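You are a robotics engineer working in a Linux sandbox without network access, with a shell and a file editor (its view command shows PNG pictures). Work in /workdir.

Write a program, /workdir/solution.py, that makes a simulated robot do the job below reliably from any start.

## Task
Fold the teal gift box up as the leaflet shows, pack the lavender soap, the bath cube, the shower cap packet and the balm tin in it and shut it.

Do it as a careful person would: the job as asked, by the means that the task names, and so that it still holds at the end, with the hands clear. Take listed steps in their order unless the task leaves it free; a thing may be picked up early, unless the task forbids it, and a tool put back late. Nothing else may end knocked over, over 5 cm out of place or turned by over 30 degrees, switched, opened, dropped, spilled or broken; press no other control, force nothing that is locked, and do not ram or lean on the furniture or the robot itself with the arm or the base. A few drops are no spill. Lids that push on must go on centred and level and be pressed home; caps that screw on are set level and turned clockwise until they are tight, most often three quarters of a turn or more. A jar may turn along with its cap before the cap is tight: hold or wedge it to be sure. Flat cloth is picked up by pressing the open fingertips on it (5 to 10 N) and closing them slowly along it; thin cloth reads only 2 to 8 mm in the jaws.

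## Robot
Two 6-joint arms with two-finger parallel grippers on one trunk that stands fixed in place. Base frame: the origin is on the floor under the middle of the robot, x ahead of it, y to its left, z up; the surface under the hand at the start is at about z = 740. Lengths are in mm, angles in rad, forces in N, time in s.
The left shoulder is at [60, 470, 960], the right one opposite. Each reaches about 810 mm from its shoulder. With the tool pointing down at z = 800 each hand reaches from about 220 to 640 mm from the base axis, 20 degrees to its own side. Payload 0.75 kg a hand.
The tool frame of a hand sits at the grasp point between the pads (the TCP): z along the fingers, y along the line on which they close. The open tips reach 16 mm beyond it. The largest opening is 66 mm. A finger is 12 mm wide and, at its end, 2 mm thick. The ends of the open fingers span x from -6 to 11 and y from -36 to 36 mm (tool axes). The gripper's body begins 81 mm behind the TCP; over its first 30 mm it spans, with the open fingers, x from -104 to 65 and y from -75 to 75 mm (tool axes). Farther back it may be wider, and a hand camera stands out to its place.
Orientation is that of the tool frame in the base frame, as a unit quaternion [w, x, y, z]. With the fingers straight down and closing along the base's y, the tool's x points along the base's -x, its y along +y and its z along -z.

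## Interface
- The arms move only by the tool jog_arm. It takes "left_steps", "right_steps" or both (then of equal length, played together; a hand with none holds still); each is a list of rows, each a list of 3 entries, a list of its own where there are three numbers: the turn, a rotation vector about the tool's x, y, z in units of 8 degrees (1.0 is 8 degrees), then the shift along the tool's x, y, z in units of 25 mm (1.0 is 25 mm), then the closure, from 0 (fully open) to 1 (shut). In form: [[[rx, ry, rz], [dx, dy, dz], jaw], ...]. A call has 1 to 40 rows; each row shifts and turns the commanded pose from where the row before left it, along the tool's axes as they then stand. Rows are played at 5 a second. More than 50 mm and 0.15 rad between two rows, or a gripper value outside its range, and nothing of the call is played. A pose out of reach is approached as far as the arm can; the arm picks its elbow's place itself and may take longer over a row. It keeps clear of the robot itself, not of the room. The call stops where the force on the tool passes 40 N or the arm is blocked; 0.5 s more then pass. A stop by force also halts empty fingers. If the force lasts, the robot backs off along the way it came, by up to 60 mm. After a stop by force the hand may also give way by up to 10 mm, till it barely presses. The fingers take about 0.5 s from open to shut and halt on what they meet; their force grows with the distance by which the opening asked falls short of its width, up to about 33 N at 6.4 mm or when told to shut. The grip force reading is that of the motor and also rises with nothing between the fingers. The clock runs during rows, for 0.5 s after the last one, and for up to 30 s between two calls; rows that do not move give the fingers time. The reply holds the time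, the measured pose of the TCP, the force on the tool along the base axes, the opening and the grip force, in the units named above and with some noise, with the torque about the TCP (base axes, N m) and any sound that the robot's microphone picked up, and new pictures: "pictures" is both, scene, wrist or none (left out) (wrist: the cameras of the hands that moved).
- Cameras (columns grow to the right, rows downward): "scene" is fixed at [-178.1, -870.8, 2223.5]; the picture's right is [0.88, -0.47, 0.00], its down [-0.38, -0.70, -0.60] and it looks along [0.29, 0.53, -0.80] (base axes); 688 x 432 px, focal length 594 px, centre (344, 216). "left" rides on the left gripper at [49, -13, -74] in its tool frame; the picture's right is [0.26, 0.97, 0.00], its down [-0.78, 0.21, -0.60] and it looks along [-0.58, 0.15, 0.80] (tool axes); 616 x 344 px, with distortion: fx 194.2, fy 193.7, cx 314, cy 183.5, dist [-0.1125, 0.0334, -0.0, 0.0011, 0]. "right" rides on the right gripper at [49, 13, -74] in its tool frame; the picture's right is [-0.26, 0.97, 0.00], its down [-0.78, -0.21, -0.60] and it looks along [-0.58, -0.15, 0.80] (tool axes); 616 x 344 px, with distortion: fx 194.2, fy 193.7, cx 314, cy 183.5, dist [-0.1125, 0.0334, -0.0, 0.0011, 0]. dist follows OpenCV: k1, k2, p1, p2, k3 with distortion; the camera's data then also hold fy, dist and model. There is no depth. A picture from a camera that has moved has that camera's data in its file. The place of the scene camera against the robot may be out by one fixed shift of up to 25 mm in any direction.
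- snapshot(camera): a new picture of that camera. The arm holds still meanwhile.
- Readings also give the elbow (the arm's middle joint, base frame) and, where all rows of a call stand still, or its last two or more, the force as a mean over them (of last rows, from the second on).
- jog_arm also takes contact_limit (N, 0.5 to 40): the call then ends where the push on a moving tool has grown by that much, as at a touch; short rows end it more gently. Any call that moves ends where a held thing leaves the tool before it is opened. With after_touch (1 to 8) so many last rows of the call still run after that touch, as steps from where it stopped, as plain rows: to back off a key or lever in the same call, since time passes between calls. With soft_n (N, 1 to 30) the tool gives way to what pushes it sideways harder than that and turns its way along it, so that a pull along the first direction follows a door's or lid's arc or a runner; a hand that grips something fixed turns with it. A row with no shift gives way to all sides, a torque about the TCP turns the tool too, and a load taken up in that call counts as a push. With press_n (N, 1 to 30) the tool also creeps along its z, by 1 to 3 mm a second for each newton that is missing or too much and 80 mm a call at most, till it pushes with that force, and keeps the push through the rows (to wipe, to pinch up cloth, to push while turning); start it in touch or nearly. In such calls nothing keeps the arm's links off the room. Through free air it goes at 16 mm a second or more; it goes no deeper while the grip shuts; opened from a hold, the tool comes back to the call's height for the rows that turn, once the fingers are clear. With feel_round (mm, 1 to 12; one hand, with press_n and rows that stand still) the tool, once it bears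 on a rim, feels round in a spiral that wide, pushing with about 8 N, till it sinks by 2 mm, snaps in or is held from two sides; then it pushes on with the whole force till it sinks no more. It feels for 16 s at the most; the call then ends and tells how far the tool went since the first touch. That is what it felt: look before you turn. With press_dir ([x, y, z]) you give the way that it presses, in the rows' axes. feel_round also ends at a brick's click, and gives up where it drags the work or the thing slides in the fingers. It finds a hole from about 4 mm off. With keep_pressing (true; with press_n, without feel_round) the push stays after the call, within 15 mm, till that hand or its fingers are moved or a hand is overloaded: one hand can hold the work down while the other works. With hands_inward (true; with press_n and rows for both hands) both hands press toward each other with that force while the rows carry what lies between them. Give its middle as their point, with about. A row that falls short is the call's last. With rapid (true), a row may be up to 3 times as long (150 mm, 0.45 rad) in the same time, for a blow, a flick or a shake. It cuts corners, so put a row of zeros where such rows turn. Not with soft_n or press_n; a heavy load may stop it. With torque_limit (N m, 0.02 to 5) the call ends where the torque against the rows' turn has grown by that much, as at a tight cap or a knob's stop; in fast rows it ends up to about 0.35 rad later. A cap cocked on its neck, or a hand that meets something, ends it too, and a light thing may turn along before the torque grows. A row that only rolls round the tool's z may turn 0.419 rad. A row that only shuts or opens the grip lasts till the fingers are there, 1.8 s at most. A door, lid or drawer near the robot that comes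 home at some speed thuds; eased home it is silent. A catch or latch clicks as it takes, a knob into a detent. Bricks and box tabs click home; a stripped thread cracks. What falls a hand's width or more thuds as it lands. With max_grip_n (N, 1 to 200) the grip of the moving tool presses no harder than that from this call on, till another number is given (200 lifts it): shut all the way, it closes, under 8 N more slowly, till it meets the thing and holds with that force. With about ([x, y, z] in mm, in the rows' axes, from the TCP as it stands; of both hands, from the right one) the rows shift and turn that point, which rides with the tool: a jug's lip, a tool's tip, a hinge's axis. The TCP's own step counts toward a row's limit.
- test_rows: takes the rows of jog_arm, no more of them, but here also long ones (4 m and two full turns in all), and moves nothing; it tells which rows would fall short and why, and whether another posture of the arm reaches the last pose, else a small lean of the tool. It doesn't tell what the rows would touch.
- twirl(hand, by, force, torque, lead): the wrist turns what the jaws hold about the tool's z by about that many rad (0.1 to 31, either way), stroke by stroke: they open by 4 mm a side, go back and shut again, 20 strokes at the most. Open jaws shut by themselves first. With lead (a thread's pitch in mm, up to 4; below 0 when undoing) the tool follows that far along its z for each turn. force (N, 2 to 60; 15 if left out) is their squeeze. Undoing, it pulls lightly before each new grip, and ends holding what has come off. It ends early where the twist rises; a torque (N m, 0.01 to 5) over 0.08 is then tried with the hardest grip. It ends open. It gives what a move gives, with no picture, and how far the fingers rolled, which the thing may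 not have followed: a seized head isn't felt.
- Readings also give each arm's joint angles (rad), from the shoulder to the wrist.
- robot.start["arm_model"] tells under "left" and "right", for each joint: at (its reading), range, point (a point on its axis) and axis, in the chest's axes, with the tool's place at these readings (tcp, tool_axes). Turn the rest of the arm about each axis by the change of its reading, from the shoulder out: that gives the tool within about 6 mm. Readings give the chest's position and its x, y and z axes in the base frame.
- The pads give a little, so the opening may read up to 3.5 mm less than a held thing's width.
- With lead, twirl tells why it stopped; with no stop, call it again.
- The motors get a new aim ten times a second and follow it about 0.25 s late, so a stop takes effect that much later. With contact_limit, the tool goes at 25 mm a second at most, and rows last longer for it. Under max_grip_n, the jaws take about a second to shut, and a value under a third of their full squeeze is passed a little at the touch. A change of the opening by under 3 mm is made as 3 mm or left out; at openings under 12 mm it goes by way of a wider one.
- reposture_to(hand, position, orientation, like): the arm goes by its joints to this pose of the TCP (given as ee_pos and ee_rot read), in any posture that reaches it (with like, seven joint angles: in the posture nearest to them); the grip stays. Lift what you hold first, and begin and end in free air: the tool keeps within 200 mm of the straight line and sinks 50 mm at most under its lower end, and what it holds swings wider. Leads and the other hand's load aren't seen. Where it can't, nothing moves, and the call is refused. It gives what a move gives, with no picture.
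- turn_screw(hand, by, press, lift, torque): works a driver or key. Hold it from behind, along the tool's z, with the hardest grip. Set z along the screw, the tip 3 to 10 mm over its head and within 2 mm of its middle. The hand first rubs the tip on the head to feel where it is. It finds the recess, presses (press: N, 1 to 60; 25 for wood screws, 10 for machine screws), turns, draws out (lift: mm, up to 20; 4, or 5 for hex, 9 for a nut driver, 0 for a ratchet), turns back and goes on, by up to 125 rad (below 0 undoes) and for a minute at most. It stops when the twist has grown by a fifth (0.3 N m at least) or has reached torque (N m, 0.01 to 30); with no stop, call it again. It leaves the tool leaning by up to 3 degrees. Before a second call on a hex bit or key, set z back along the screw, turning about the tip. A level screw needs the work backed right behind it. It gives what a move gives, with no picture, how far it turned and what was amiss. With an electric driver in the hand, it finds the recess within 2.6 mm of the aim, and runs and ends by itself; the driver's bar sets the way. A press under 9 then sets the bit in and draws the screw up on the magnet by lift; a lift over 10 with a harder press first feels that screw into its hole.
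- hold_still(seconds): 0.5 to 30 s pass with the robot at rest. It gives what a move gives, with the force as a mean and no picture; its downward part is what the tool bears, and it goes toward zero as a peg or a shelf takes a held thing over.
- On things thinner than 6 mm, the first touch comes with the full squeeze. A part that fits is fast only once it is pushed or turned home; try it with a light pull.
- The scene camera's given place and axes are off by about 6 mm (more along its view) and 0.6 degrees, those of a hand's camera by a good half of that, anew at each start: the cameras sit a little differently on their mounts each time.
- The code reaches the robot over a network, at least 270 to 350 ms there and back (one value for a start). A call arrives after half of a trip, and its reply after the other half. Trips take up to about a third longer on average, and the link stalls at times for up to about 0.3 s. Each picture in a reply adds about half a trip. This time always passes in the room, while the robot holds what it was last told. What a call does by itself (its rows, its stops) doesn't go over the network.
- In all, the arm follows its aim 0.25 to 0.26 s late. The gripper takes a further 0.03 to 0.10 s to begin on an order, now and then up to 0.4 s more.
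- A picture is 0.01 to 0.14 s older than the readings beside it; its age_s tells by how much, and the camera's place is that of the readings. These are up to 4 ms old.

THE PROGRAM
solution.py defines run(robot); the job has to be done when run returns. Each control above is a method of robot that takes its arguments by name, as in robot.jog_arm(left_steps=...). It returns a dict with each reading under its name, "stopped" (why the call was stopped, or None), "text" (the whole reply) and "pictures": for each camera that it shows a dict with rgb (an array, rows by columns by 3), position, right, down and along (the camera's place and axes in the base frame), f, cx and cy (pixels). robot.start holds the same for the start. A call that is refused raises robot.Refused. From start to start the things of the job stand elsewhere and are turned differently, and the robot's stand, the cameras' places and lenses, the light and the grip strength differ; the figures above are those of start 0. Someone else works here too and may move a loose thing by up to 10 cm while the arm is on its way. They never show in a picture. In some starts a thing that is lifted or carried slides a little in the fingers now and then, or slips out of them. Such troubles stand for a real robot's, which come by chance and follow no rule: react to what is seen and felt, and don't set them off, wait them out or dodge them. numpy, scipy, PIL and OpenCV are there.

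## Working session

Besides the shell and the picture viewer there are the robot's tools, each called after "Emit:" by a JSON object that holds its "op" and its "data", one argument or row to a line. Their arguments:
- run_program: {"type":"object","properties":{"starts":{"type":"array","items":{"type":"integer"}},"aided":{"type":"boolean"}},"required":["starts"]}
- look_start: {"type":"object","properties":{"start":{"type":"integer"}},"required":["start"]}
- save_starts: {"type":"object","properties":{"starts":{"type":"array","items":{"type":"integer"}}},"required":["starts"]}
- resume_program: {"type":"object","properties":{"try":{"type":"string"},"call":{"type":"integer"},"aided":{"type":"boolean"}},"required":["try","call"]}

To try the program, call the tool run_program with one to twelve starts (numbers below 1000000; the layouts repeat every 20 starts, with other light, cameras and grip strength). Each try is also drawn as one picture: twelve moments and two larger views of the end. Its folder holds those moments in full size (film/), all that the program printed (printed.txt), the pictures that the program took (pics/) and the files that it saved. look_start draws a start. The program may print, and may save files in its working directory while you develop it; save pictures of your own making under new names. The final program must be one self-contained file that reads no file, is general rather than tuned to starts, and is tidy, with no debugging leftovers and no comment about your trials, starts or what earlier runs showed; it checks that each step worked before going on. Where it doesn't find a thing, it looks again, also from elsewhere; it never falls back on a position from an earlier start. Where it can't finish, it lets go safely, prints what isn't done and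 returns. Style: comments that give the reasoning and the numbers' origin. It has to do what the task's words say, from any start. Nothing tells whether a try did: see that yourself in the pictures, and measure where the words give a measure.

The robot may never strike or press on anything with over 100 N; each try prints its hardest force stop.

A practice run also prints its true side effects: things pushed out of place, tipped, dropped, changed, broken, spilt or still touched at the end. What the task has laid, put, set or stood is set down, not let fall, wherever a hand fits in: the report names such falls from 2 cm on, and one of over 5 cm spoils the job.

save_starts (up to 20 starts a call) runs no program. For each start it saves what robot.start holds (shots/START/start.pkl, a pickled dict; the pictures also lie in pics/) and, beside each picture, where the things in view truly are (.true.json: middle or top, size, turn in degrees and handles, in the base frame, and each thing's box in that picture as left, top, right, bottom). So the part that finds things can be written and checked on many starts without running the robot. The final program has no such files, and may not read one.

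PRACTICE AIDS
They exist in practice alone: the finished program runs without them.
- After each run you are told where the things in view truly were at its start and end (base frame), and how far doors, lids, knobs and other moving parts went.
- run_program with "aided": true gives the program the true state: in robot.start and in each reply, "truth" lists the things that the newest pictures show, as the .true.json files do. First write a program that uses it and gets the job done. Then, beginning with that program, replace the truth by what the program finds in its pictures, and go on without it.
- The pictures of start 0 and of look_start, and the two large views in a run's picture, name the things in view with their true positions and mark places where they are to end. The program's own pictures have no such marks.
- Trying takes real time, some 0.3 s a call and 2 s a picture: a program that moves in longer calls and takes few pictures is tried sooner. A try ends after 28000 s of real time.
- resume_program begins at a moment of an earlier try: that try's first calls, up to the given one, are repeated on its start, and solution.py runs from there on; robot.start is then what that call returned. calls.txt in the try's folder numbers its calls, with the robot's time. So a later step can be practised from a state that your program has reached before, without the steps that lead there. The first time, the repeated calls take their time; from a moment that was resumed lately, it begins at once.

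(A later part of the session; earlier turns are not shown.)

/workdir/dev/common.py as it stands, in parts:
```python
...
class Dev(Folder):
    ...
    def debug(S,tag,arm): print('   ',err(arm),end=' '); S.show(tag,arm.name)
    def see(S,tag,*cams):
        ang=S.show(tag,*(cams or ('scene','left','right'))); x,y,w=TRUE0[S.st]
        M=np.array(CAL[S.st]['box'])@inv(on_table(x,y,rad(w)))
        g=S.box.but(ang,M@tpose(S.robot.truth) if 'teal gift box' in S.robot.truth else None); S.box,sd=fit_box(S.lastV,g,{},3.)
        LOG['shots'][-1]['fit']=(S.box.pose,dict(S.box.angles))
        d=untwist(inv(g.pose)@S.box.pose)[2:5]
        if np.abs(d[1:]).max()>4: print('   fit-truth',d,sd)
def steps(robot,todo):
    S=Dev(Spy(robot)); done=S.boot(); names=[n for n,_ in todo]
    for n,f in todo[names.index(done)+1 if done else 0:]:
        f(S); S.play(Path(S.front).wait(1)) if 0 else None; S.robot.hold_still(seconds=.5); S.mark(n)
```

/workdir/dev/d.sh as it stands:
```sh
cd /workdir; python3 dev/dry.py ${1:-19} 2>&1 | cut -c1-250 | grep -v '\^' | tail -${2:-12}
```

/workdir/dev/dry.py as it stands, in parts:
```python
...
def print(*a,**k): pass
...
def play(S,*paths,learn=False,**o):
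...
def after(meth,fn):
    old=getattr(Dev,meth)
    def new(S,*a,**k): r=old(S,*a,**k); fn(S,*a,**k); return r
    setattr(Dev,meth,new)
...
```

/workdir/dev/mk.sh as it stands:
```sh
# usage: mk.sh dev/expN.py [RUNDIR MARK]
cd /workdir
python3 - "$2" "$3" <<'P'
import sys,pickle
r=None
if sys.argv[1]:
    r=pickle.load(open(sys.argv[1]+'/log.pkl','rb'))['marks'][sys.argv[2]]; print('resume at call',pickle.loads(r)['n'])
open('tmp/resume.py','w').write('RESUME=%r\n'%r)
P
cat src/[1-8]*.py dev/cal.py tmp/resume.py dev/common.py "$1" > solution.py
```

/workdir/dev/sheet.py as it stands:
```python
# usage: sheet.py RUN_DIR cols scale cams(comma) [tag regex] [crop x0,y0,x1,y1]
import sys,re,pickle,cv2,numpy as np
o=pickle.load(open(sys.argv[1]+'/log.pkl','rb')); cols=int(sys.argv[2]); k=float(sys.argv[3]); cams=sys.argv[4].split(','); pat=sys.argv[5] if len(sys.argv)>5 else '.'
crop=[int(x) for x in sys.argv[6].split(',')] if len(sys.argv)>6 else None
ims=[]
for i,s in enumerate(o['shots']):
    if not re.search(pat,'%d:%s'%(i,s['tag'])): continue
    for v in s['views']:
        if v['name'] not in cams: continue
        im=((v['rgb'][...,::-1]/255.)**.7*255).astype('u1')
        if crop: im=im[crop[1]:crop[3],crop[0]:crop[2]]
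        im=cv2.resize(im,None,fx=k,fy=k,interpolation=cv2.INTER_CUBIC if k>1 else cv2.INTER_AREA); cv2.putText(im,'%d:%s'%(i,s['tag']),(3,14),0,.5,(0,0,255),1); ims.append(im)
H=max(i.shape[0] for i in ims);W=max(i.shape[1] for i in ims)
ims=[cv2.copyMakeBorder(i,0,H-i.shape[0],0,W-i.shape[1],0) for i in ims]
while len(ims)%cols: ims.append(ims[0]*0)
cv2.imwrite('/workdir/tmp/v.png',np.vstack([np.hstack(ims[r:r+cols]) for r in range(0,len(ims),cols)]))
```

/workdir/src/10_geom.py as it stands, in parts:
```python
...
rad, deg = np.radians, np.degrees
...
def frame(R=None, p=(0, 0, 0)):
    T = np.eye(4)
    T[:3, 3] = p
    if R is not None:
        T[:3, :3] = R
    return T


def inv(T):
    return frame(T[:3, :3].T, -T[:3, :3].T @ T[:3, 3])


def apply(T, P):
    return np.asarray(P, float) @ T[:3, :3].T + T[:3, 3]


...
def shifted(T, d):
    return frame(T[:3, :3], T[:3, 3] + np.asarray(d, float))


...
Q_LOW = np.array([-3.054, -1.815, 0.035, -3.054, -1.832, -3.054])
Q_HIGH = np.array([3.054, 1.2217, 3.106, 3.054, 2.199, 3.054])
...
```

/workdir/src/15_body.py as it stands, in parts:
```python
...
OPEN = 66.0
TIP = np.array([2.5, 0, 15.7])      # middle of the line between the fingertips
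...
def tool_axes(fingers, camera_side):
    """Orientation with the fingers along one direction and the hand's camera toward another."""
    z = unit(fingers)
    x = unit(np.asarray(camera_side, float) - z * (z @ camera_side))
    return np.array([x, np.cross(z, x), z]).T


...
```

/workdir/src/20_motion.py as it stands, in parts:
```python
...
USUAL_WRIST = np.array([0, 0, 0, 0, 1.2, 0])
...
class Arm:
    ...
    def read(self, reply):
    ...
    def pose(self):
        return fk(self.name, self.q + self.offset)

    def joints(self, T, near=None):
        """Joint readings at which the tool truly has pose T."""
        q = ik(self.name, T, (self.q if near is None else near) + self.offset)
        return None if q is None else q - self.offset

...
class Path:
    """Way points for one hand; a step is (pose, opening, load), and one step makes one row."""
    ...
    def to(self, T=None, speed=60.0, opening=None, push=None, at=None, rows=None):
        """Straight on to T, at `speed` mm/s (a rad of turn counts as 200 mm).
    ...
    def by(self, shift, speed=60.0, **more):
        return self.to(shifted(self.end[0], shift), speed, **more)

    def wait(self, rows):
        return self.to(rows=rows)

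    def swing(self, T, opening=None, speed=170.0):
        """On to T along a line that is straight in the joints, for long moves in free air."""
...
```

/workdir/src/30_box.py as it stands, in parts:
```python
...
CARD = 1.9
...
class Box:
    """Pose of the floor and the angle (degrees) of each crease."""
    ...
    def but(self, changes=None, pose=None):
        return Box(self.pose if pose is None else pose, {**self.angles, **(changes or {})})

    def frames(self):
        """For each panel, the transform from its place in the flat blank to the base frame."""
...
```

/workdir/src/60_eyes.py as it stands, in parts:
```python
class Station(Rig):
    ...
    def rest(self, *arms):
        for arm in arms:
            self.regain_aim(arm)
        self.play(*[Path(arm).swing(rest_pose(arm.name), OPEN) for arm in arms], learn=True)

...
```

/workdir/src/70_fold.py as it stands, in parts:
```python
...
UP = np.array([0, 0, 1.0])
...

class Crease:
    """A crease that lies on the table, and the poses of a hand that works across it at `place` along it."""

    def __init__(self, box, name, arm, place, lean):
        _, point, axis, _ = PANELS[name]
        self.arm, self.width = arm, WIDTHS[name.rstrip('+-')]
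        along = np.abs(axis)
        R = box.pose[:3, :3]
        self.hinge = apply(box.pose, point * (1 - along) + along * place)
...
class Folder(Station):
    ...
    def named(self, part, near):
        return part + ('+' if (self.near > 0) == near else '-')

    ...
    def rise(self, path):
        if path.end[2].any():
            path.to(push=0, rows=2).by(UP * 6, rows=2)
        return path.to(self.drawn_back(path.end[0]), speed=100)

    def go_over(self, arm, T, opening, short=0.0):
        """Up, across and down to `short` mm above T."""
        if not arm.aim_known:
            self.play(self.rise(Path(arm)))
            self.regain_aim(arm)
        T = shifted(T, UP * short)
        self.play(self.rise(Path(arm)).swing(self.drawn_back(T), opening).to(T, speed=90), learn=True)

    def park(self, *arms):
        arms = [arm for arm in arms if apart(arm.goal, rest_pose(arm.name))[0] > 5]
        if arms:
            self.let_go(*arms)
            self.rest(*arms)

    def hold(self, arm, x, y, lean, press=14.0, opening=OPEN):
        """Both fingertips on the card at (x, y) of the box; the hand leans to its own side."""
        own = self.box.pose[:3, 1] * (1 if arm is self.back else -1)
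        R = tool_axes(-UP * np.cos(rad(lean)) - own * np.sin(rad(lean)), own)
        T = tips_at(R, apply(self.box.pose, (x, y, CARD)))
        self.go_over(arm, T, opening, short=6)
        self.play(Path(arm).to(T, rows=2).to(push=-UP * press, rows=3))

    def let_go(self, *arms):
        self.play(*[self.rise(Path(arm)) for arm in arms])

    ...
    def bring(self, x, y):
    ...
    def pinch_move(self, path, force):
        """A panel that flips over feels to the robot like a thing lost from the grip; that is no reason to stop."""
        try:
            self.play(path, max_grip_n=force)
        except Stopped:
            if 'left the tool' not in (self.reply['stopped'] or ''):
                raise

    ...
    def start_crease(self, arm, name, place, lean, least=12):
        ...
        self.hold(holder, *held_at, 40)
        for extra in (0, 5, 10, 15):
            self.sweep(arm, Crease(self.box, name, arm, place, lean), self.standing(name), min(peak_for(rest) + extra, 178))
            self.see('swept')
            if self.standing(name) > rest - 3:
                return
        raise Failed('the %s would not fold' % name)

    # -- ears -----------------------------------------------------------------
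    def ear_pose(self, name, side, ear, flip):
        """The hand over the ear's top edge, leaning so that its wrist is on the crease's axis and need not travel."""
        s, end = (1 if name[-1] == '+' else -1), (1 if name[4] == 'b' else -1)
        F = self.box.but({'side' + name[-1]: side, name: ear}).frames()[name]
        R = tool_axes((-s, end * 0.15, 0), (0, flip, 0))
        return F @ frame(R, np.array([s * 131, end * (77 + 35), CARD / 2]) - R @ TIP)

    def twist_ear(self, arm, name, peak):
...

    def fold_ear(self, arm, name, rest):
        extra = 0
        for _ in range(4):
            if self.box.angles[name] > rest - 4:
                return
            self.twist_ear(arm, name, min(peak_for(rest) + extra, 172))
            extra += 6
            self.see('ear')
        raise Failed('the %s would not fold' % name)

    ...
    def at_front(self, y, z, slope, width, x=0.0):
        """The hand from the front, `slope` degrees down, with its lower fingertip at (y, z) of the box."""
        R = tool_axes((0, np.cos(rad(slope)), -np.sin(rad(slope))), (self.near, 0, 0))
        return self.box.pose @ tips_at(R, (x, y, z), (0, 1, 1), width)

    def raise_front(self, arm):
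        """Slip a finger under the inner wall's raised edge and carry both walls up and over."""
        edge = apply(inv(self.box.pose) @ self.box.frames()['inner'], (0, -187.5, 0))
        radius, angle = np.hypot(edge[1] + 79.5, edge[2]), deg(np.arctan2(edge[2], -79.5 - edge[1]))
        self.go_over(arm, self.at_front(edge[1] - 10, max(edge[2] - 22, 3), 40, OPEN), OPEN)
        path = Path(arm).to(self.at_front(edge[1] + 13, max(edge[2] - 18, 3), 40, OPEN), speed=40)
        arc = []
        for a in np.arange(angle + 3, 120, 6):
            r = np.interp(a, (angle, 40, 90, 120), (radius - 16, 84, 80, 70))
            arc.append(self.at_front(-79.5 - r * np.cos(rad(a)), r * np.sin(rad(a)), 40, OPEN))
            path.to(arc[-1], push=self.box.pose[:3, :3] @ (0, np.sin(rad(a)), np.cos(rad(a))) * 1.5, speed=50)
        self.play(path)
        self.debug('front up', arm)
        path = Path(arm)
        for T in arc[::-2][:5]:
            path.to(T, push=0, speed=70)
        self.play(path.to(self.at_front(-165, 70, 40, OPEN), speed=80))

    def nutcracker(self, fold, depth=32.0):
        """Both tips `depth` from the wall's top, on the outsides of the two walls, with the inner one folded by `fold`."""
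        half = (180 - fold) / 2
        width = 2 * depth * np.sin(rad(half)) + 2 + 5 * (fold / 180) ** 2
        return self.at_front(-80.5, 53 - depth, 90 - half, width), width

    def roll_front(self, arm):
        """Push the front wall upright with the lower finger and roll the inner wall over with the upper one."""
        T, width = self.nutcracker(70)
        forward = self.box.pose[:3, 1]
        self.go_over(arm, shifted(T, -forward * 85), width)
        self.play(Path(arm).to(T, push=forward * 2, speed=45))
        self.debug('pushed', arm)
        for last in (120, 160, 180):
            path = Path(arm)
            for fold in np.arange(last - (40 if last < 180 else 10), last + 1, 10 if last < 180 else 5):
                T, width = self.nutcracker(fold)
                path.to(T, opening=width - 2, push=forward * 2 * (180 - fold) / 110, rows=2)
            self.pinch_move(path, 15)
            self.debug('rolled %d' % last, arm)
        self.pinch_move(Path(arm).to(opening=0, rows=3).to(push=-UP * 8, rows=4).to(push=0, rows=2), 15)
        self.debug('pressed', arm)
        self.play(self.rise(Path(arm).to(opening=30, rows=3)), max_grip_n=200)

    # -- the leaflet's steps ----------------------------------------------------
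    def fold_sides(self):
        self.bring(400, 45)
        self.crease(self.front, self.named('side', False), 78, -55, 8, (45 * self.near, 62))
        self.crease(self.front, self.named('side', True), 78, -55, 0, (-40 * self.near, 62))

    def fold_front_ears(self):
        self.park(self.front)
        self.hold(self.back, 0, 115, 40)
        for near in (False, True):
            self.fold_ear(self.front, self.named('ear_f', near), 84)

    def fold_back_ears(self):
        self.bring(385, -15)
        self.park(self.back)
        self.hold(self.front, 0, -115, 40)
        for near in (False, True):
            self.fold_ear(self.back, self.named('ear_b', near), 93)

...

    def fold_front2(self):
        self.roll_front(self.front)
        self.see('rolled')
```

Emit:
{"op": "resume_program", "data": {
  "try": "runs/024_start19",
  "call": 148,
  "aided": true
}}

```text
start 19: the program ran to its end; ended at 468 s after 52 calls; force stops 0; side effects: guest box is still touched; guest box inner is still touched; picture: runs/025_start19/film.png
truly, at the start (base frame, mm): teal gift box middle [440.0, 63.0, 741.0], turned -177.0 degrees; lavender soap middle [318.0, 325.0, 751.0], turned -116.0 degrees; teal gift box inside top [440.0, 62.0, 742.0], turned -177.0 degrees; bath cube middle [569.0, -326.0, 752.0], turned -103.0 degrees; shower cap packet middle [528.0, -432.0, 749.0], turned -101.0 degrees; balm tin middle [582.0, 297.0, 750.0], turned -24.0 degrees; teal gift box right lid wing middle [340.0, -155.0, 741.0], turned to 0.0 degrees (shut 90.0, open 0.0); teal gift box wall top middle [432.0, 197.0, 741.0], turned to -0.0 degrees (shut 90.0, open 0.0); teal gift box right front ear middle [312.0, 162.0, 741.0], turned to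 -0.0 degrees (shut 90.0, open 0.0); teal gift box front wall middle [434.0, 168.0, 741.0], turned to -0.0 degrees (shut 90.0, open 0.0); teal gift box inner wall middle [430.0, 224.0, 741.0], turned to -0.0 degrees (shut 90.0, open 0.0); teal gift box lid middle [452.0, -145.0, 741.0], turned to 0.0 degrees (shut 90.0, open 0.0); teal gift box lid flap middle [458.0, -242.0, 741.0], turned to 0.0 degrees (shut 90.0, open 0.0); teal gift box right back ear middle [325.0, -49.0, 741.0], turned to 0.0 degrees (shut 90.0, open 0.0); teal gift box right side middle [318.0, 56.0, 741.0], turned to 0.0 degrees (shut 90.0, open 0.0); teal gift box back wall middle [446.0, -43.0, 741.0], turned to -0.0 degrees (shut 90.0, open 0.0)
truly, at the end (base frame, mm): teal gift box middle [392.0, -24.0, 741.0], turned -177.0 degrees; lavender soap middle [318.0, 325.0, 751.0], turned -116.0 degrees; teal gift box inside top [392.0, -26.0, 742.0], turned -177.0 degrees; bath cube middle [569.0, -326.0, 752.0], turned -103.0 degrees; shower cap packet middle [528.0, -432.0, 749.0], turned -101.0 degrees; balm tin middle [582.0, 297.0, 750.0], turned -24.0 degrees; teal gift box inner wall middle [389.0, 42.0, 822.0], turned to 15.7 degrees (shut 90.0, open 0.0); teal gift box back wall middle [397.0, -130.0, 741.0], turned to 0.3 degrees (shut 90.0, open 0.0); teal gift box wall top middle [389.0, 52.0, 795.0], turned to 1.7 degrees (shut 90.0, open 0.0); teal gift box left back ear middle [478.0, -98.0, 776.0], turned to 89.6 degrees (shut 90.0, open 0.0); teal gift box front wall middle [389.0, 53.0, 767.0], turned to 93.6 degrees (shut 90.0, open 0.0); teal gift box right back ear middle [311.0, -105.0, 777.0], turned to 90.7 degrees (shut 90.0, open 0.0); teal gift box left front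 ear middle [470.0, 52.0, 777.0], turned to 98.2 degrees (shut 90.0, open 0.0); teal gift box right front ear middle [306.0, 45.0, 778.0], turned to 98.7 degrees (shut 90.0, open 0.0); teal gift box left side middle [499.0, -20.0, 765.0], turned to 64.7 degrees (shut 90.0, open 0.0); teal gift box right side middle [284.0, -29.0, 764.0], turned to 60.7 degrees (shut 90.0, open 0.0)
truly, parts that move: teal gift box right lid wing turns from 90 (shut) to 0 (open) degrees: 0 at the start, 0 to 0.3 on the way, 0.2 at the end; teal gift box wall top turns from 90 (shut) to 0 (open) degrees: -0 at the start, -0 to 13.1 on the way, 1.7 at the end; teal gift box right front ear turns from 90 (shut) to 0 (open) degrees: -0 at the start, -10.4 to 151.7 on the way, 98.7 at the end; teal gift box front wall turns from 90 (shut) to 0 (open) degrees: -0 at the start, -4.5 to 124.7 on the way, 93.6 at the end; teal gift box inner wall turns from 90 (shut) to 0 (open) degrees: -0 at the start, -0 to 36.4 on the way, 15.7 at the end; teal gift box lid turns from 90 (shut) to 0 (open) degrees: 0 at the start, -0.2 to 0.4 on the way, -0.1 at the end; teal gift box lid flap turns from 90 (shut) to 0 (open) degrees: 0 at the start, 0 to 0.4 on the way, 0.4 at the end; teal gift box right back ear turns from 90 (shut) to 0 (open) degrees: 0 at the start, -10.4 to 155.7 on the way, 90.7 at the end
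   catch cmd -0.8 roll -0.8 w 56.4
[161] pinched t=392 390 -12 741 -177.0  inner:7
   catch cmd 1.4 roll 1.2 w 58.0
[172] pinched t=413 392 -18 741 -177.0  inner:13
    l err [-2.5 -5.8  5. ] F [ 2. -2.  2.] w 65 [177] front up t=433 391 -22 741 -177.0  ear_f+:131 ear_f-:133 front:106 inner:33 side+:70 side-:72 top:13
[181] raised t=438 391 -22 741 -177.0  front:54 inner:16 side+:67 side-:68
== mark front call 182
    l err [-2.6 -5.6  1.6] F [ 0.  1. -1.] w 55 [185] pushed t=447 391 -23 741 -177.0  ear_f+:136 ear_f-:138 front:111 inner:20 top:5
    l err [ -0.7 -11.4  12.2] F [ 4. -6.  4.] w 35 [187] rolled 120 t=451 391 -23 741 -177.0  ear_f+:151 ear_f-:152 front:122 inner:30 side+:64 side-:64 top:12
    l err [ 1.1 -2.4  3.2] F [ 3. -2.  1.] w 14 [189] rolled 160 t=455 391 -23 741 -177.0  ear_f+:148 ear_f-:149 front:125 side+:56 side-:57
    l err [1.6 0.7 1.3] F [ 2. -1. -1.] w 6 [191] rolled 180 t=458 391 -23 741 -177.0  ear_f+:126 ear_f-:128 front:111 side+:58 side-:60
    l err [0.3 0.5 0.5] F [-3.  4. -0.] w 0 [193] pressed t=462 391 -23 741 -177.0  ear_f+:122 ear_f-:125 front:107 inner:14 side+:60 side-:64
[197] rolled t=465 392 -24 741 -177.0  ear_f+:99 ear_f-:98 front:94 side+:61 side-:65
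== mark roll call 198
```

```bash
cd /workdir
python3 - <<'E'
s=open('src/70_fold.py').read()
a=s.index("    # -- ears ---"); b=s.index("    def fold_ear(")
s=s[:a]+'''    # -- panels that stand clear of the table ---------------------------------
    def course(self, panel, grasp, *states):
        """Poses of a hand that has `grasp` on a panel while the creases go from state to state."""
        poses, last = [], {**self.box.angles, **states[0]}
        for state in states:
            new = {**last, **state}
            for u in np.linspace(0, 1, int(sum(abs(new[n] - last[n]) for n in new) / 8) + 2)[1:]:
                poses.append(self.box.but({n: last[n] + (new[n] - last[n]) * u for n in new}).frames()[panel] @ grasp)
            last = new
        return poses

    def take_by_faces(self, arm, T, opening=34):
        self.go_over(arm, shifted(T, -T[:3, 2] * 35), opening)
        self.play(Path(arm).to(T).to(opening=0, rows=3), max_grip_n=200)
        print('   grip', arm.width)

    def lead(self, arm, poses, speed=180, release=None):
        path = Path(arm)
        for T in poses:
            path.to(T, speed)
        if release:
            path.to(opening=release, rows=3).by(-path.end[0][:3, 2] * 35, speed=80)
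        self.play(path)

    def twist_ear(self, arm, name, peak):
        """The hand leans so that its wrist is on the crease's axis and need not travel."""
        s, end = (1 if name[-1] == '+' else -1), (1 if name[4] == 'b' else -1)
        upright = {'side' + name[-1]: 86}
        grasps = [pinched_at((s * 131, end * 112), (-s, end * 0.15, 0), (0, flip, 0)) for flip in (1, -1)]
        grasp = max(grasps, key=lambda g: joint_room(arm, self.course(name, g, upright, {name: peak})))
        there = self.course(name, grasp, upright, {name: peak})
        self.take_by_faces(arm, there[0])
        self.lead(arm, there)
        self.debug('twisted', arm)
        self.lead(arm, self.course(name, grasp, {**upright, name: peak}, {name: rest_after(peak)}), release=34)

'''+s[b:]
s=s.replace('''class Crease:''','''def rest_after(peak):
    return 0.58 * peak - 5


def pinched_at(tips, fingers, camera_side):
    """The pose, in the flat blank's frame, of a hand that has the card between its tips."""
    R = tool_axes(fingers, camera_side)
    return frame(R, np.r_[tips, CARD / 2] - R @ TIP)


def joint_room(arm, poses):
    """Least distance (rad) of the joints from their limits along a course."""
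    q, room = USUAL_WRIST, np.inf
    for T in poses:
        q = arm.joints(T, q)
        if q is None:
            return -np.inf
        room = min(room, (q - Q_LOW).min(), (Q_HIGH - q)[2:].min())
    return room


class Crease:''')
s=s.replace("for a in np.arange(angle + 3, 120, 6):","for a in np.arange(angle + 3, 90, 6):").replace("(angle, 40, 90, 120), (radius - 16, 84, 80, 70))","(angle, 40, 90), (radius - 16, 88, 86))")
s=s.replace("for T in arc[::-2][:5]:","for T in arc[::-2][:4]:").replace("self.at_front(-165, 70, 40, OPEN), speed=80","self.at_front(-185, 50, 40, OPEN), speed=80")
a=s.index("    def nutcracker(")
s=s[:a]+'''    def bend_inner(self, arm):
        """Nothing stops the front wall at upright, so the inner wall is bent in the fingers; the table stops the rest."""
        grasp = pinched_at((0, -168), (-0.2 * self.near, 1, 0), (self.near, 0, 0))
        peak = {'front': 20, 'top': 20, 'inner': 105}
        there = self.course('inner', grasp, {}, peak)
        self.take_by_faces(arm, there[0], 44)
        self.lead(arm, there, 120)
        self.debug('bent', arm)
        self.lead(arm, self.course('inner', grasp, peak, {'front': 38, 'top': 8, 'inner': 58}), 120, release=34)

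'''+s[a:]
a=s.index("        T, width = self.nutcracker(70)"); b=s.index("        self.debug('pushed', arm)")
s=s[:a]+'''        forward = self.box.pose[:3, 1]
        start = self.box.angles['front']
        arc = [self.at_front(-80.5 - r * np.cos(rad(a)), 1 + r * np.sin(rad(a)), 38, OPEN)
               for a, r in zip(np.linspace(start, 90, 8), np.linspace(34, 23, 8))]
        self.go_over(arm, shifted(arc[0], -forward * 45), OPEN)
        path = Path(arm).to(arc[0])
        for u, T in zip(np.linspace(0, 3, 8), arc):
            path.to(T, push=forward * u, speed=40)
        T, width = self.nutcracker(80)
        self.play(path.to(T, opening=width, rows=4))
'''+s[b:]
s=s.replace("np.arange(last - (40 if last < 180 else 10), last + 1","np.arange(last - (30 if last < 180 else 15), last + 1")
s=s.replace("push=forward * 2 * (180 - fold) / 110","push=forward * 2")
s=s.replace('''        self.park(self.back)
        self.start_crease(self.front, 'top', 0, 0)
        self.hold(self.back, 0, 55, 40, opening=16)
''','''        self.bring(390, 45)
        self.park(self.front)
        self.hold(self.back, 0, 55, 40, opening=16)
        self.start_crease(self.front, 'top', 0, 0, 10)
''')
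s=s.replace('''    def fold_front2(self):
''','''    def fold_front1(self):
        self.park(self.back)
        self.bend_inner(self.front)
        self.see('bent')

    def fold_front2(self):
        self.park(self.front)
        self.hold(self.back, 0, 55, 40, opening=16)
''')
s=s.replace("self.named('ear_f', near), 84)","self.named('ear_f', near), 89)").replace("self.named('ear_b', near), 93)","self.named('ear_b', near), 92)")
open('src/70_fold.py','w').write(s)
E
cat > dev/exp15.py <<'E'
def run(robot):
    steps(robot,[('drag',lambda S:S.bring(400,45)),('sides',Dev.fold_sides),('fears',Dev.fold_front_ears),('bears',Dev.fold_back_ears),('front',Dev.fold_front),('bend',Dev.fold_front1),('roll',Dev.fold_front2)])
E
cat > dev/dry_hooks.py <<'E'
after('raise_front',lambda S,arm:S.box.angles.update(front=42,top=2,inner=13))
after('bend_inner',lambda S,arm:S.box.angles.update(front=38,top=8,inner=58))
after('roll_front',lambda S,arm:S.box.angles.update(front=90,top=90,inner=90))
E
sh dev/mk.sh dev/exp15.py && sh dev/d.sh 19
```

```text
drag plat 141  | table 54  | leaf 99  | reach 129  | joint 451  | q4 535  | card 53  | hands 77 
sides plat 22 lift_from_flat:954 | table 28  | leaf 32  | reach 26  | joint 94 lift_from_flat:954 | q4 429  | card 18 hold:904 ear_b- | hands 22 sweep:983
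fears plat 47  | table 28  | leaf 33  | reach 21 go_over:890 | joint 236  | q4 520  | card 18 go_over:890 ear_b- | hands 42 
bears plat 36  | table 28  | leaf 48  | reach 13 go_over:890 | joint 191  | q4 494  | card 34  | hands 42 
front plat 81  | table 28  | leaf 116  | reach 82  | joint 292  | q4 490  | card 12 pinch_move:942 ear_f+ | hands 19 pinch_move:942
bend plat 123  | table 26  | leaf 139  | reach 32  | joint 75 lead:1037 | q4 403  | card 24 lead:1037 side+ | hands 185 
roll plat 123  | table 28  | leaf 121  | reach 116  | joint 404  | q4 490  | card 12 pinch_move:942 inner | hands 34 
```

```bash
cd /workdir && sh dev/mk.sh dev/exp15.py runs/024_start19 sides
```

```text
resume at call 79
```

Emit:
{"op": "resume_program", "data": {
  "try": "runs/024_start19",
  "call": 79,
  "aided": true
}}

```text
start 19: the program ran to its end; ended at 519 s after 138 calls; force stops 0; side effects: guest box is still touched; guest box roll is still touched; guest box inner is still touched; picture: runs/026_start19/film.png
truly, at the start (base frame, mm): teal gift box middle [440.0, 63.0, 741.0], turned -177.0 degrees; lavender soap middle [318.0, 325.0, 751.0], turned -116.0 degrees; teal gift box inside top [440.0, 62.0, 742.0], turned -177.0 degrees; bath cube middle [569.0, -326.0, 752.0], turned -103.0 degrees; shower cap packet middle [528.0, -432.0, 749.0], turned -101.0 degrees; balm tin middle [582.0, 297.0, 750.0], turned -24.0 degrees; teal gift box right lid wing middle [340.0, -155.0, 741.0], turned to 0.0 degrees (shut 90.0, open 0.0); teal gift box wall top middle [432.0, 197.0, 741.0], turned to -0.0 degrees (shut 90.0, open 0.0); teal gift box right front ear middle [312.0, 162.0, 741.0], turned to -0.0 degrees (shut 90.0, open 0.0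); teal gift box front wall middle [434.0, 168.0, 741.0], turned to -0.0 degrees (shut 90.0, open 0.0); teal gift box inner wall middle [430.0, 224.0, 741.0], turned to -0.0 degrees (shut 90.0, open 0.0); teal gift box lid middle [452.0, -145.0, 741.0], turned to 0.0 degrees (shut 90.0, open 0.0); teal gift box lid flap middle [458.0, -242.0, 741.0], turned to 0.0 degrees (shut 90.0, open 0.0); teal gift box right back ear middle [325.0, -49.0, 741.0], turned to 0.0 degrees (shut 90.0, open 0.0); teal gift box right side middle [318.0, 56.0, 741.0], turned to 0.0 degrees (shut 90.0, open 0.0); teal gift box back wall middle [446.0, -43.0, 741.0], turned to -0.0 degrees (shut 90.0, open 0.0)
truly, at the end (base frame, mm): teal gift box middle [390.0, 34.0, 776.0], turned -178.0 degrees; lavender soap middle [318.0, 325.0, 751.0], turned -116.0 degrees; teal gift box inside top [390.0, 33.0, 777.0], turned -178.0 degrees; bath cube middle [569.0, -326.0, 752.0], turned -103.0 degrees; shower cap packet middle [528.0, -432.0, 749.0], turned -101.0 degrees; balm tin middle [582.0, 297.0, 750.0], turned -24.0 degrees; teal gift box inner wall middle [387.0, 114.0, 857.0], turned to 120.4 degrees (shut 90.0, open 0.0); teal gift box front wall middle [387.0, 122.0, 832.0], turned to 26.0 degrees (shut 90.0, open 0.0); teal gift box wall top middle [386.0, 139.0, 855.0], turned to 6.8 degrees (shut 90.0, open 0.0); teal gift box back wall middle [393.0, -63.0, 741.0], turned to 26.5 degrees (shut 90.0, open 0.0); teal gift box left front ear middle [458.0, 95.0, 838.0], turned to 86.0 degrees (shut 90.0, open 0.0); teal gift box left back ear middle [465.0, -45.0, 768.0], turned to 90.5 degrees (shut 90.0, open 0.0); teal gift box right back ear middle [318.0, -52.0, 769.0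], turned to 87.6 degrees (shut 90.0, open 0.0); teal gift box right front ear middle [315.0, 89.0, 840.0], turned to 86.1 degrees (shut 90.0, open 0.0); teal gift box right side middle [289.0, 19.0, 799.0], turned to 77.4 degrees (shut 90.0, open 0.0); teal gift box left side middle [490.0, 26.0, 799.0], turned to 82.0 degrees (shut 90.0, open 0.0)
truly, parts that move: teal gift box right lid wing turns from 90 (shut) to 0 (open) degrees: 0 at the start, 0 to 0.3 on the way, 0.3 at the end; teal gift box wall top turns from 90 (shut) to 0 (open) degrees: -0 at the start, -2.5 to 12.5 on the way, 6.8 at the end; teal gift box right front ear turns from 90 (shut) to 0 (open) degrees: -0 at the start, -10.4 to 155.6 on the way, 86.1 at the end; teal gift box front wall turns from 90 (shut) to 0 (open) degrees: -0 at the start, -0.2 to 79.6 on the way, 26 at the end; teal gift box inner wall turns from 90 (shut) to 0 (open) degrees: -0 at the start, -0 to 120.4 on the way, 120.4 at the end; teal gift box lid turns from 90 (shut) to 0 (open) degrees: 0 at the start, -0.2 to 0.6 on the way, -0.2 at the end; teal gift box lid flap turns from 90 (shut) to 0 (open) degrees: 0 at the start, 0 to 0.4 on the way, 0.3 at the end; teal gift box right back ear turns from 90 (shut) to 0 (open) degrees: 0 at the start, -10.4 to 159.7 on the way, 87.6 at the end
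   grip 1.0
    l err [-2.7  0.4 -1.8] F [ 16. -12.   1.] w 2 [87] twisted t=200 414 50 741 -178.0  ear_f-:154
[91] ear t=206 412 50 741 -178.0  ear_f-:86
   grip 1.0
    l err [ 1.5 -0.7 -1. ] F [-1. -1. -5.] w 2 [96] twisted t=227 413 49 742 -178.0 1 ear_f+:156 side+:82
[100] ear t=233 413 49 741 -178.0  ear_f+:86
== mark fears call 101
[112] dragged t=265 387 -6 741 -178.0  
   grip 1.0
    r err [-4.   5.   0.9] F [14. 15.  3.] w 2 [120] twisted t=293 386 -3 741 -178.0  ear_b-:159
[124] ear t=299 385 -3 741 -178.0  ear_b-:88
   grip 1.0
    r err [-8.5  3.3 -5.1] F [16. 16.  2.] w 4 [128] twisted t=310 383 -3 741 -179.0  ear_b-:157 side-:78
[132] ear t=316 383 -3 741 -179.0  ear_b-:91
   grip 1.0
    r err [0.9 3.7 0.2] F [ 4. 11. -3.] w 2 [136] twisted t=333 383 -3 741 -179.0  ear_b+:160 side+:80
[140] ear t=339 382 -4 741 -179.0  ear_b+:88
== mark bears call 141
[152] dragged t=371 390 44 741 180.0  
   catch cmd -1.8 roll -1.6 w 56.9
[165] pinched t=407 389 42 741 180.0  inner:8 top:1
   catch cmd 1.4 roll 1.0 w 57.5
[176] pinched t=428 389 41 741 -180.0  inner:14
    l err [-4.1 -4.3  0.5] F [ 0.  2. -1.] w 66 [179] front up t=440 389 41 741 180.0  ear_f-:88 front:80 inner:25 top:7
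[183] raised t=444 389 41 741 180.0  front:39 inner:16
== mark front call 184
   grip 1.0
    l err [ 0.6 -0.7  3. ] F [ 4. -6. -0.] w 1 [190] bent t=465 391 41 741 -180.0  front:25 inner:109 top:11
[194] bent t=471 390 41 741 -180.0  inner:59
== mark bend call 195
    l err [4.3 4.9 1.4] F [ 2. 14. -0.] w 54 [202] pushed t=497 394 33 741 180.0  front:55 inner:98 top:-2
    l err [ 2.6 -3.3  5.3] F [3. 4. 0.] w 50 [204] rolled 120 t=501 394 34 741 -180.0  ear_f+:107 front:66 inner:103 side+:80
    l err [-0.3 -8.   5.7] F [ 2.  1. -0.] w 44 [206] rolled 160 t=505 392 35 742 -179.0 1 ear_f+:116 front:68 inner:112 side+:91 side-:91
    l err [-1.9 -9.9  4.6] F [ 2. -0.  0.] w 45 [208] rolled 180 t=509 391 35 742 -178.0 1 ear_f+:118 front:70 inner:110 side+:92 side-:91 top:5
    l err [-4.7 -6.   1.5] F [ 2. -8.  1.] w 45 [210] pressed t=512 389 37 741 -178.0  ear_f+:116 front:68 inner:110 side+:92 side-:91 top:6
[214] rolled t=516 390 34 776 -178.0 26 back:26 front:28 inner:119 top:7
== mark roll call 215
```

```bash
cd /workdir && python3 -c "
import pickle
o=pickle.load(open('runs/026_start19/log.pkl','rb'))
print([(i,s['tag']) for i,s in enumerate(o['shots'])][-10:])"; python3 dev/sheet.py runs/026_start19 2 0.9 left 'bent|pushed|rolled 1[28]'
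```

```text
[(14, 'front up'), (15, 'raised'), (16, 'bent'), (17, 'bent'), (18, 'pushed'), (19, 'rolled 120'), (20, 'rolled 160'), (21, 'rolled 180'), (22, 'pressed'), (23, 'rolled')]
```

View /workdir/tmp/v.png

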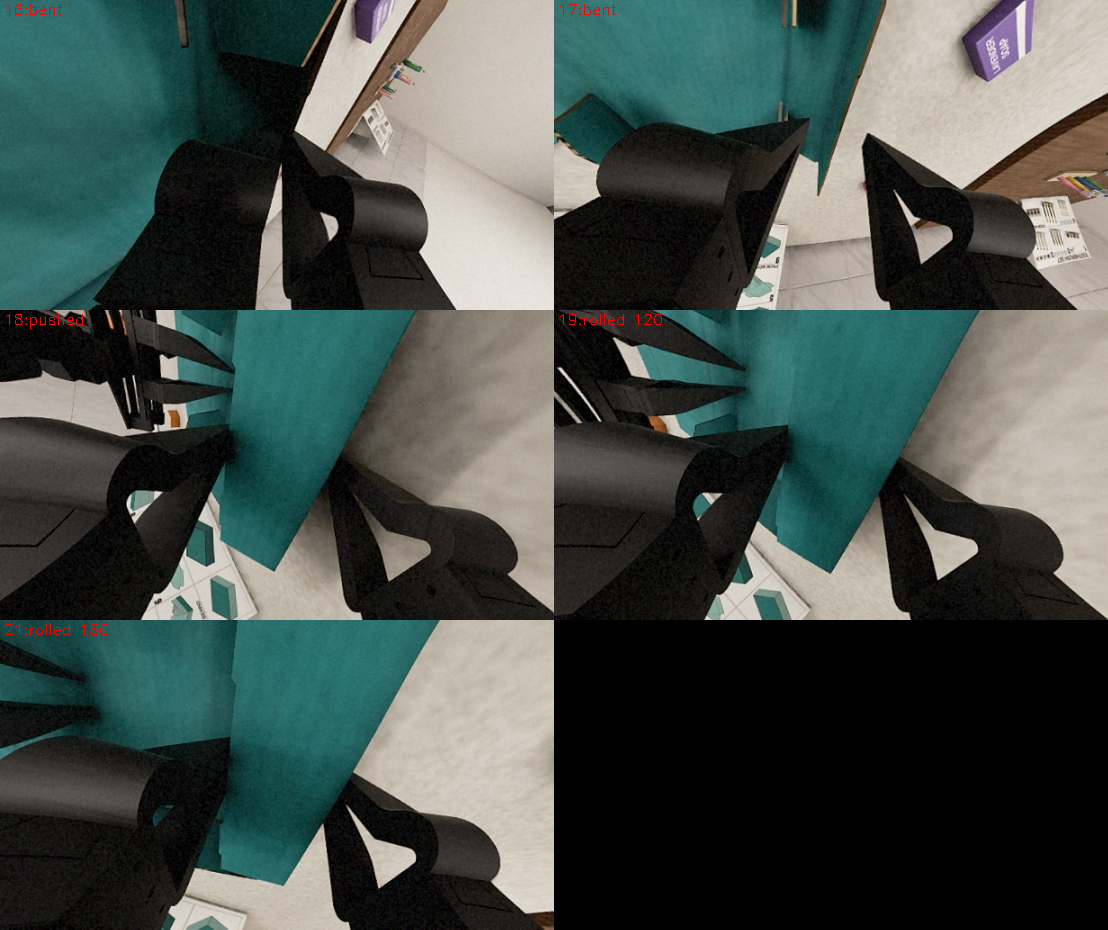

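```bash
cd /workdir
python3 - <<'E'
s=open('src/70_fold.py').read()
a=s.index("    def nutcracker("); b=s.index("    # -- the leaflet's steps")
s=s[:a]+'''    def nutcracker(self, front, top, inner):
        """Pose and opening with the upper tip on the inner wall's outside and the lower one on the front wall's.

        The free edge must stay beyond the upper tip: on the pad it would stick."""
        frames = Box(np.eye(4), {'front': front, 'top': top, 'inner': inner}).frames()
        upper = apply(frames['inner'], (0, -172, 0))
        slope = max(front + (top + inner) / 2 - 90, 30)
        closing = np.array([0, np.sin(rad(slope)), np.cos(rad(slope))])
        normal = frames['front'][:3, 2]
        width = (upper - apply(frames['front'], (0, -100, 0))) @ normal / (closing @ normal)
        width = np.interp(front, (45, 58), (46, width))
        return self.at_front(*(upper - closing * width)[1:], slope, width), width

    def roll_front(self, arm):
        """Push the front wall upright with the lower finger and roll the inner wall over with the upper one."""
        forward = self.box.pose[:3, 1]
        state = np.array([self.box.angles[n] for n in ('front', 'top', 'inner')])
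        T, width = self.nutcracker(*state)
        self.go_over(arm, shifted(T, -forward * 25), width)
        path = Path(arm).to(T)
        for goal, tag in (((58, 6, 89), 0), ((90, 10, 100), 'up'), ((90, 20, 130), 'mid'), ((90, 70, 110), 'down')):
            for now in np.linspace(state, goal, 7)[1:]:
                T, width = self.nutcracker(*now)
                path.to(T, opening=width - 2, push=forward * np.interp(now[0], (45, 90), (0, 2)), speed=50)
            state = goal
            if tag:
                self.pinch_move(path, 15)
                self.debug(tag, arm)
                path = Path(arm)
        self.pinch_move(Path(arm).to(opening=0, rows=3), 200)
        self.debug('squeezed', arm)
        self.pinch_move(Path(arm).to(push=-UP * 12, rows=4), 200)
        self.debug('pressed 12', arm)
        self.pinch_move(Path(arm).to(push=-UP * 24, rows=4), 200)
        self.debug('pressed 24', arm)
        self.play(self.rise(Path(arm).to(push=0, rows=2).to(opening=30, rows=3)), max_grip_n=200)

'''+s[b:]
open('src/70_fold.py','w').write(s)
E
sh dev/mk.sh dev/exp15.py && sh dev/d.sh 19 1;  sh dev/mk.sh dev/exp15.py runs/026_start19 bend
```

```text
roll plat 116  | table 22 pinch_move:942 | leaf 114  | reach 116  | joint 404  | q4 490  | card 13 pinch_move:942 inner | hands 34 
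resume at call 195
```

Emit:
{"op": "resume_program", "data": {
  "try": "runs/026_start19",
  "call": 195,
  "aided": true
}}

```text
start 19: the program ran to its end; ended at 530 s after 24 calls; force stops 0; side effects: guest box is still touched; picture: runs/027_start19/film.png
truly, at the start (base frame, mm): teal gift box middle [440.0, 63.0, 741.0], turned -177.0 degrees; lavender soap middle [318.0, 325.0, 751.0], turned -116.0 degrees; teal gift box inside top [440.0, 62.0, 742.0], turned -177.0 degrees; bath cube middle [569.0, -326.0, 752.0], turned -103.0 degrees; shower cap packet middle [528.0, -432.0, 749.0], turned -101.0 degrees; balm tin middle [582.0, 297.0, 750.0], turned -24.0 degrees; teal gift box right lid wing middle [340.0, -155.0, 741.0], turned to 0.0 degrees (shut 90.0, open 0.0); teal gift box wall top middle [432.0, 197.0, 741.0], turned to -0.0 degrees (shut 90.0, open 0.0); teal gift box right front ear middle [312.0, 162.0, 741.0], turned to -0.0 degrees (shut 90.0, open 0.0); teal gift box front wall middle [434.0, 168.0, 741.0], turned to -0.0 degrees (shut 90.0, open 0.0); teal gift box inner wall middle [430.0, 224.0, 741.0], turned to -0.0 degrees (shut 90.0, open 0.0); teal gift box lid middle [452.0, -145.0, 741.0], turned to 0.0 degrees (shut 90.0, open 0.0); teal gift box lid flap middle [458.0, -242.0, 741.0], turned to 0.0 degrees (shut 90.0, open 0.0); teal gift box right back ear middle [325.0, -49.0, 741.0], turned to 0.0 degrees (shut 90.0, open 0.0); teal gift box right side middle [318.0, 56.0, 741.0], turned to 0.0 degrees (shut 90.0, open 0.0); teal gift box back wall middle [446.0, -43.0, 741.0], turned to -0.0 degrees (shut 90.0, open 0.0)
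truly, at the end (base frame, mm): teal gift box middle [392.0, 36.0, 741.0], turned 180.0 degrees; lavender soap middle [318.0, 325.0, 751.0], turned -116.0 degrees; teal gift box inside top [392.0, 34.0, 742.0], turned 180.0 degrees; bath cube middle [569.0, -326.0, 752.0], turned -103.0 degrees; balm tin middle [582.0, 297.0, 750.0], turned -24.0 degrees; teal gift box back wall middle [391.0, -70.0, 741.0], turned to 0.3 degrees (shut 90.0, open 0.0); teal gift box inner wall middle [393.0, 125.0, 799.0], turned to 71.2 degrees (shut 90.0, open 0.0); teal gift box wall top middle [393.0, 147.0, 785.0], turned to 27.9 degrees (shut 90.0, open 0.0); teal gift box right back ear middle [317.0, -42.0, 772.0], turned to 87.7 degrees (shut 90.0, open 0.0); teal gift box left back ear middle [464.0, -42.0, 770.0], turned to 90.8 degrees (shut 90.0, open 0.0); teal gift box front wall middle [393.0, 131.0, 762.0], turned to 52.6 degrees (shut 90.0, open 0.0); teal gift box right front ear middle [320.0, 115.0, 773.0], turned to 86.2 degrees (shut 90.0, open 0.0); teal gift box left front ear middle [463.0, 114.0, 771.0], turned to 85.6 degrees (shut 90.0, open 0.0); teal gift box right side middle [290.0, 36.0, 766.0], turned to 77.4 degrees (shut 90.0, open 0.0); teal gift box left side middle [492.0, 35.0, 767.0], turned to 82.0 degrees (shut 90.0, open 0.0); teal gift box lid middle [390.0, -172.0, 741.0], turned to -0.3 degrees (shut 90.0, open 0.0)
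truly, parts that move: teal gift box right lid wing turns from 90 (shut) to 0 (open) degrees: 0 at the start, 0 to 0.3 on the way, 0.3 at the end; teal gift box wall top turns from 90 (shut) to 0 (open) degrees: -0 at the start, -1.5 to 54.8 on the way, 27.9 at the end; teal gift box right front ear turns from 90 (shut) to 0 (open) degrees: -0 at the start, -0.8 to 155.6 on the way, 86.2 at the end; teal gift box front wall turns from 90 (shut) to 0 (open) degrees: -0 at the start, -0.2 to 92.6 on the way, 52.6 at the end; teal gift box inner wall turns from 90 (shut) to 0 (open) degrees: -0 at the start, -0 to 127.9 on the way, 71.2 at the end; teal gift box lid turns from 90 (shut) to 0 (open) degrees: 0 at the start, -0.3 to 0.6 on the way, -0.3 at the end; teal gift box lid flap turns from 90 (shut) to 0 (open) degrees: 0 at the start, 0 to 0.4 on the way, 0.3 at the end; teal gift box right back ear turns from 90 (shut) to 0 (open) degrees: 0 at the start, -0.9 to 159.7 on the way, 87.7 at the end
    l err [ 3.2 -2.  10.8] F [-2. 10.  6.] w 38 [202] up t=497 391 38 741 180.0  ear_f+:110 ear_f-:97 front:91 inner:90 side+:82
    l err [  2.  -12.6  25.1] F [-1.  6. 20.] w 36 [204] mid t=501 392 36 741 180.0  ear_f+:109 ear_f-:110 front:92 inner:85 side+:83 side-:83 top:7
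    l err [  1.8 -19.4  33.7] F [-6.  8. 21.] w 34 [206] down t=505 392 36 741 180.0  ear_f+:108 ear_f-:109 front:92 inner:91 side+:84 side-:84 top:4
    l err [  2.5 -14.   31.6] F [-8. 13. 21.] w 23 [208] squeezed t=517 392 36 741 180.0  ear_f+:104 ear_f-:104 front:91 inner:107 side+:87 side-:88 top:-2
    l err [ 3.2 -5.  18.7] F [ 0. -1. 20.] w 5 [210] pressed 12 t=519 392 35 741 180.0  ear_f+:90 ear_f-:90 front:90 inner:127 side+:90 side-:91 top:52
    l err [ 3.6 -4.7 18.1] F [ 3. -3. 34.] w 5 [212] pressed 24 t=522 392 35 741 179.0  ear_f+:90 ear_f-:90 front:90 inner:125 side+:90 side-:91 top:55
[216] rolled t=526 392 36 741 180.0  front:53 inner:71 top:28
== mark roll call 217
```

```bash
cd /workdir
python3 - <<'E'
s=open('src/70_fold.py').read()
s=s.replace("return self.at_front(*(upper - closing * width)[1:], slope, width), width","return self.at_front(*(upper - closing * width)[1:], slope, width, -62 * self.near), width")
s=s.replace("(((58, 6, 89), 0), ((90, 10, 100), 'up'), ((90, 20, 130), 'mid'), ((90, 70, 110), 'down'))","(((58, 6, 89), 0), ((82, 10, 100), 'up'), ((84, 15, 135), 'mid'), ((88, 55, 125), 'down'))")
s=s.replace("np.interp(now[0], (45, 90), (0, 2))","np.interp(now[0], (45, 90), (0, 1))")
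a=s.index("        self.pinch_move(Path(arm).to(push=-UP * 12"); b=s.index("    # -- the leaflet's steps")
s=s[:a]+'''
    def press_tabs(self, clamp, arm):
        """The narrow top only folds flat, and drives the tabs into their slots, under a push from above."""
        self.let_go(arm)
        R = tool_axes((0, -np.sin(rad(62)), -np.cos(rad(62))), (0, 0, -1))
        wall = apply(inv(self.box.pose) @ clamp.pose, TIP)[1]
        at = apply(self.box.pose, (25 * self.near, wall + 2, 57))
        T = frame(self.box.pose[:3, :3] @ R, at - self.box.pose[:3, :3] @ R @ (11, 0, 2))
        self.go_over(arm, T, 10, short=8)
        self.play(Path(arm).to(T, rows=2).to(push=-UP * 8, at=at, rows=2))
        self.pinch_move(Path(clamp).wait(2), 6)
        self.debug('touch', arm)
        for force in (16, 24, 32):
            self.play(Path(arm).to(push=-UP * force, at=at, rows=3))
            self.debug('press %d' % force, arm)
        self.play(self.rise(Path(arm).to(push=-UP * 5, at=at, rows=3)))
        self.play(self.rise(Path(clamp).to(push=0, rows=2).to(opening=30, rows=3)), max_grip_n=200)

'''+s[b:]
s=s.replace('''        self.roll_front(self.front)
        self.see('rolled')
''','''        self.roll_front(self.front)

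    def fold_front3(self):
        self.press_tabs(self.front, self.back)
        self.see('rolled')
''')
open('src/70_fold.py','w').write(s)
E
sed -i "s/('roll',Dev.fold_front2)/('roll',Dev.fold_front2),('tabs',Dev.fold_front3)/" dev/exp15.py
sh dev/mk.sh dev/exp15.py && sh dev/d.sh 19 2;  sh dev/mk.sh dev/exp15.py runs/026_start19 bend
```

```text
roll plat 135  | table 23 pinch_move:942 | leaf 52  | reach 85  | joint 404  | q4 490  | card 15 pinch_move:942 inner | hands 48 
tabs plat 110  | table 28  | leaf 75  | reach 79  | joint 211  | q4 465  | card 21 press_tabs:1135 side+ | hands -14 go_over:890
resume at call 195
```

```bash
cd /workdir && python3 - <<'E'
s=open('src/70_fold.py').read()
s=s.replace("""        self.go_over(arm, T, 10, short=8)
        self.play(Path(arm).to(T, rows=2).to(push=-UP * 8""","""        back = self.box.pose[:3, 1]
        self.play(Path(arm).swing(shifted(T, back * 110 + UP * 30), 10).to(shifted(T, back * 30 + UP * 12), 90)
                  .to(shifted(T, UP * 10)), learn=True)
        self.play(Path(arm).to(T, rows=2).to(push=-UP * 8""")
s=s.replace("self.play(self.rise(Path(arm).to(push=-UP * 5, at=at, rows=3)))","self.play(Path(arm).to(push=0, rows=4).by(UP * 10).by(back * 110 + UP * 30, 90))")
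s=s.replace("(25 * self.near, wall + 2, 57)","(30 * self.near, wall + 2, 57)").replace("-62 * self.near","-68 * self.near")
open('src/70_fold.py','w').write(s)
E
sh dev/mk.sh dev/exp15.py && sh dev/d.sh 19 2;  sh dev/mk.sh dev/exp15.py runs/026_start19 bend
```

```text
roll plat 135  | table 23 pinch_move:942 | leaf 46  | reach 81  | joint 402  | q4 490  | card 15 pinch_move:942 inner | hands 49 
tabs plat 105  | table 28  | leaf 69  | reach 75  | joint 220  | q4 39 press_tabs:1135 | card 4 press_tabs:1135 ear_b+ | hands -10 press_tabs:1135
resume at call 195
```

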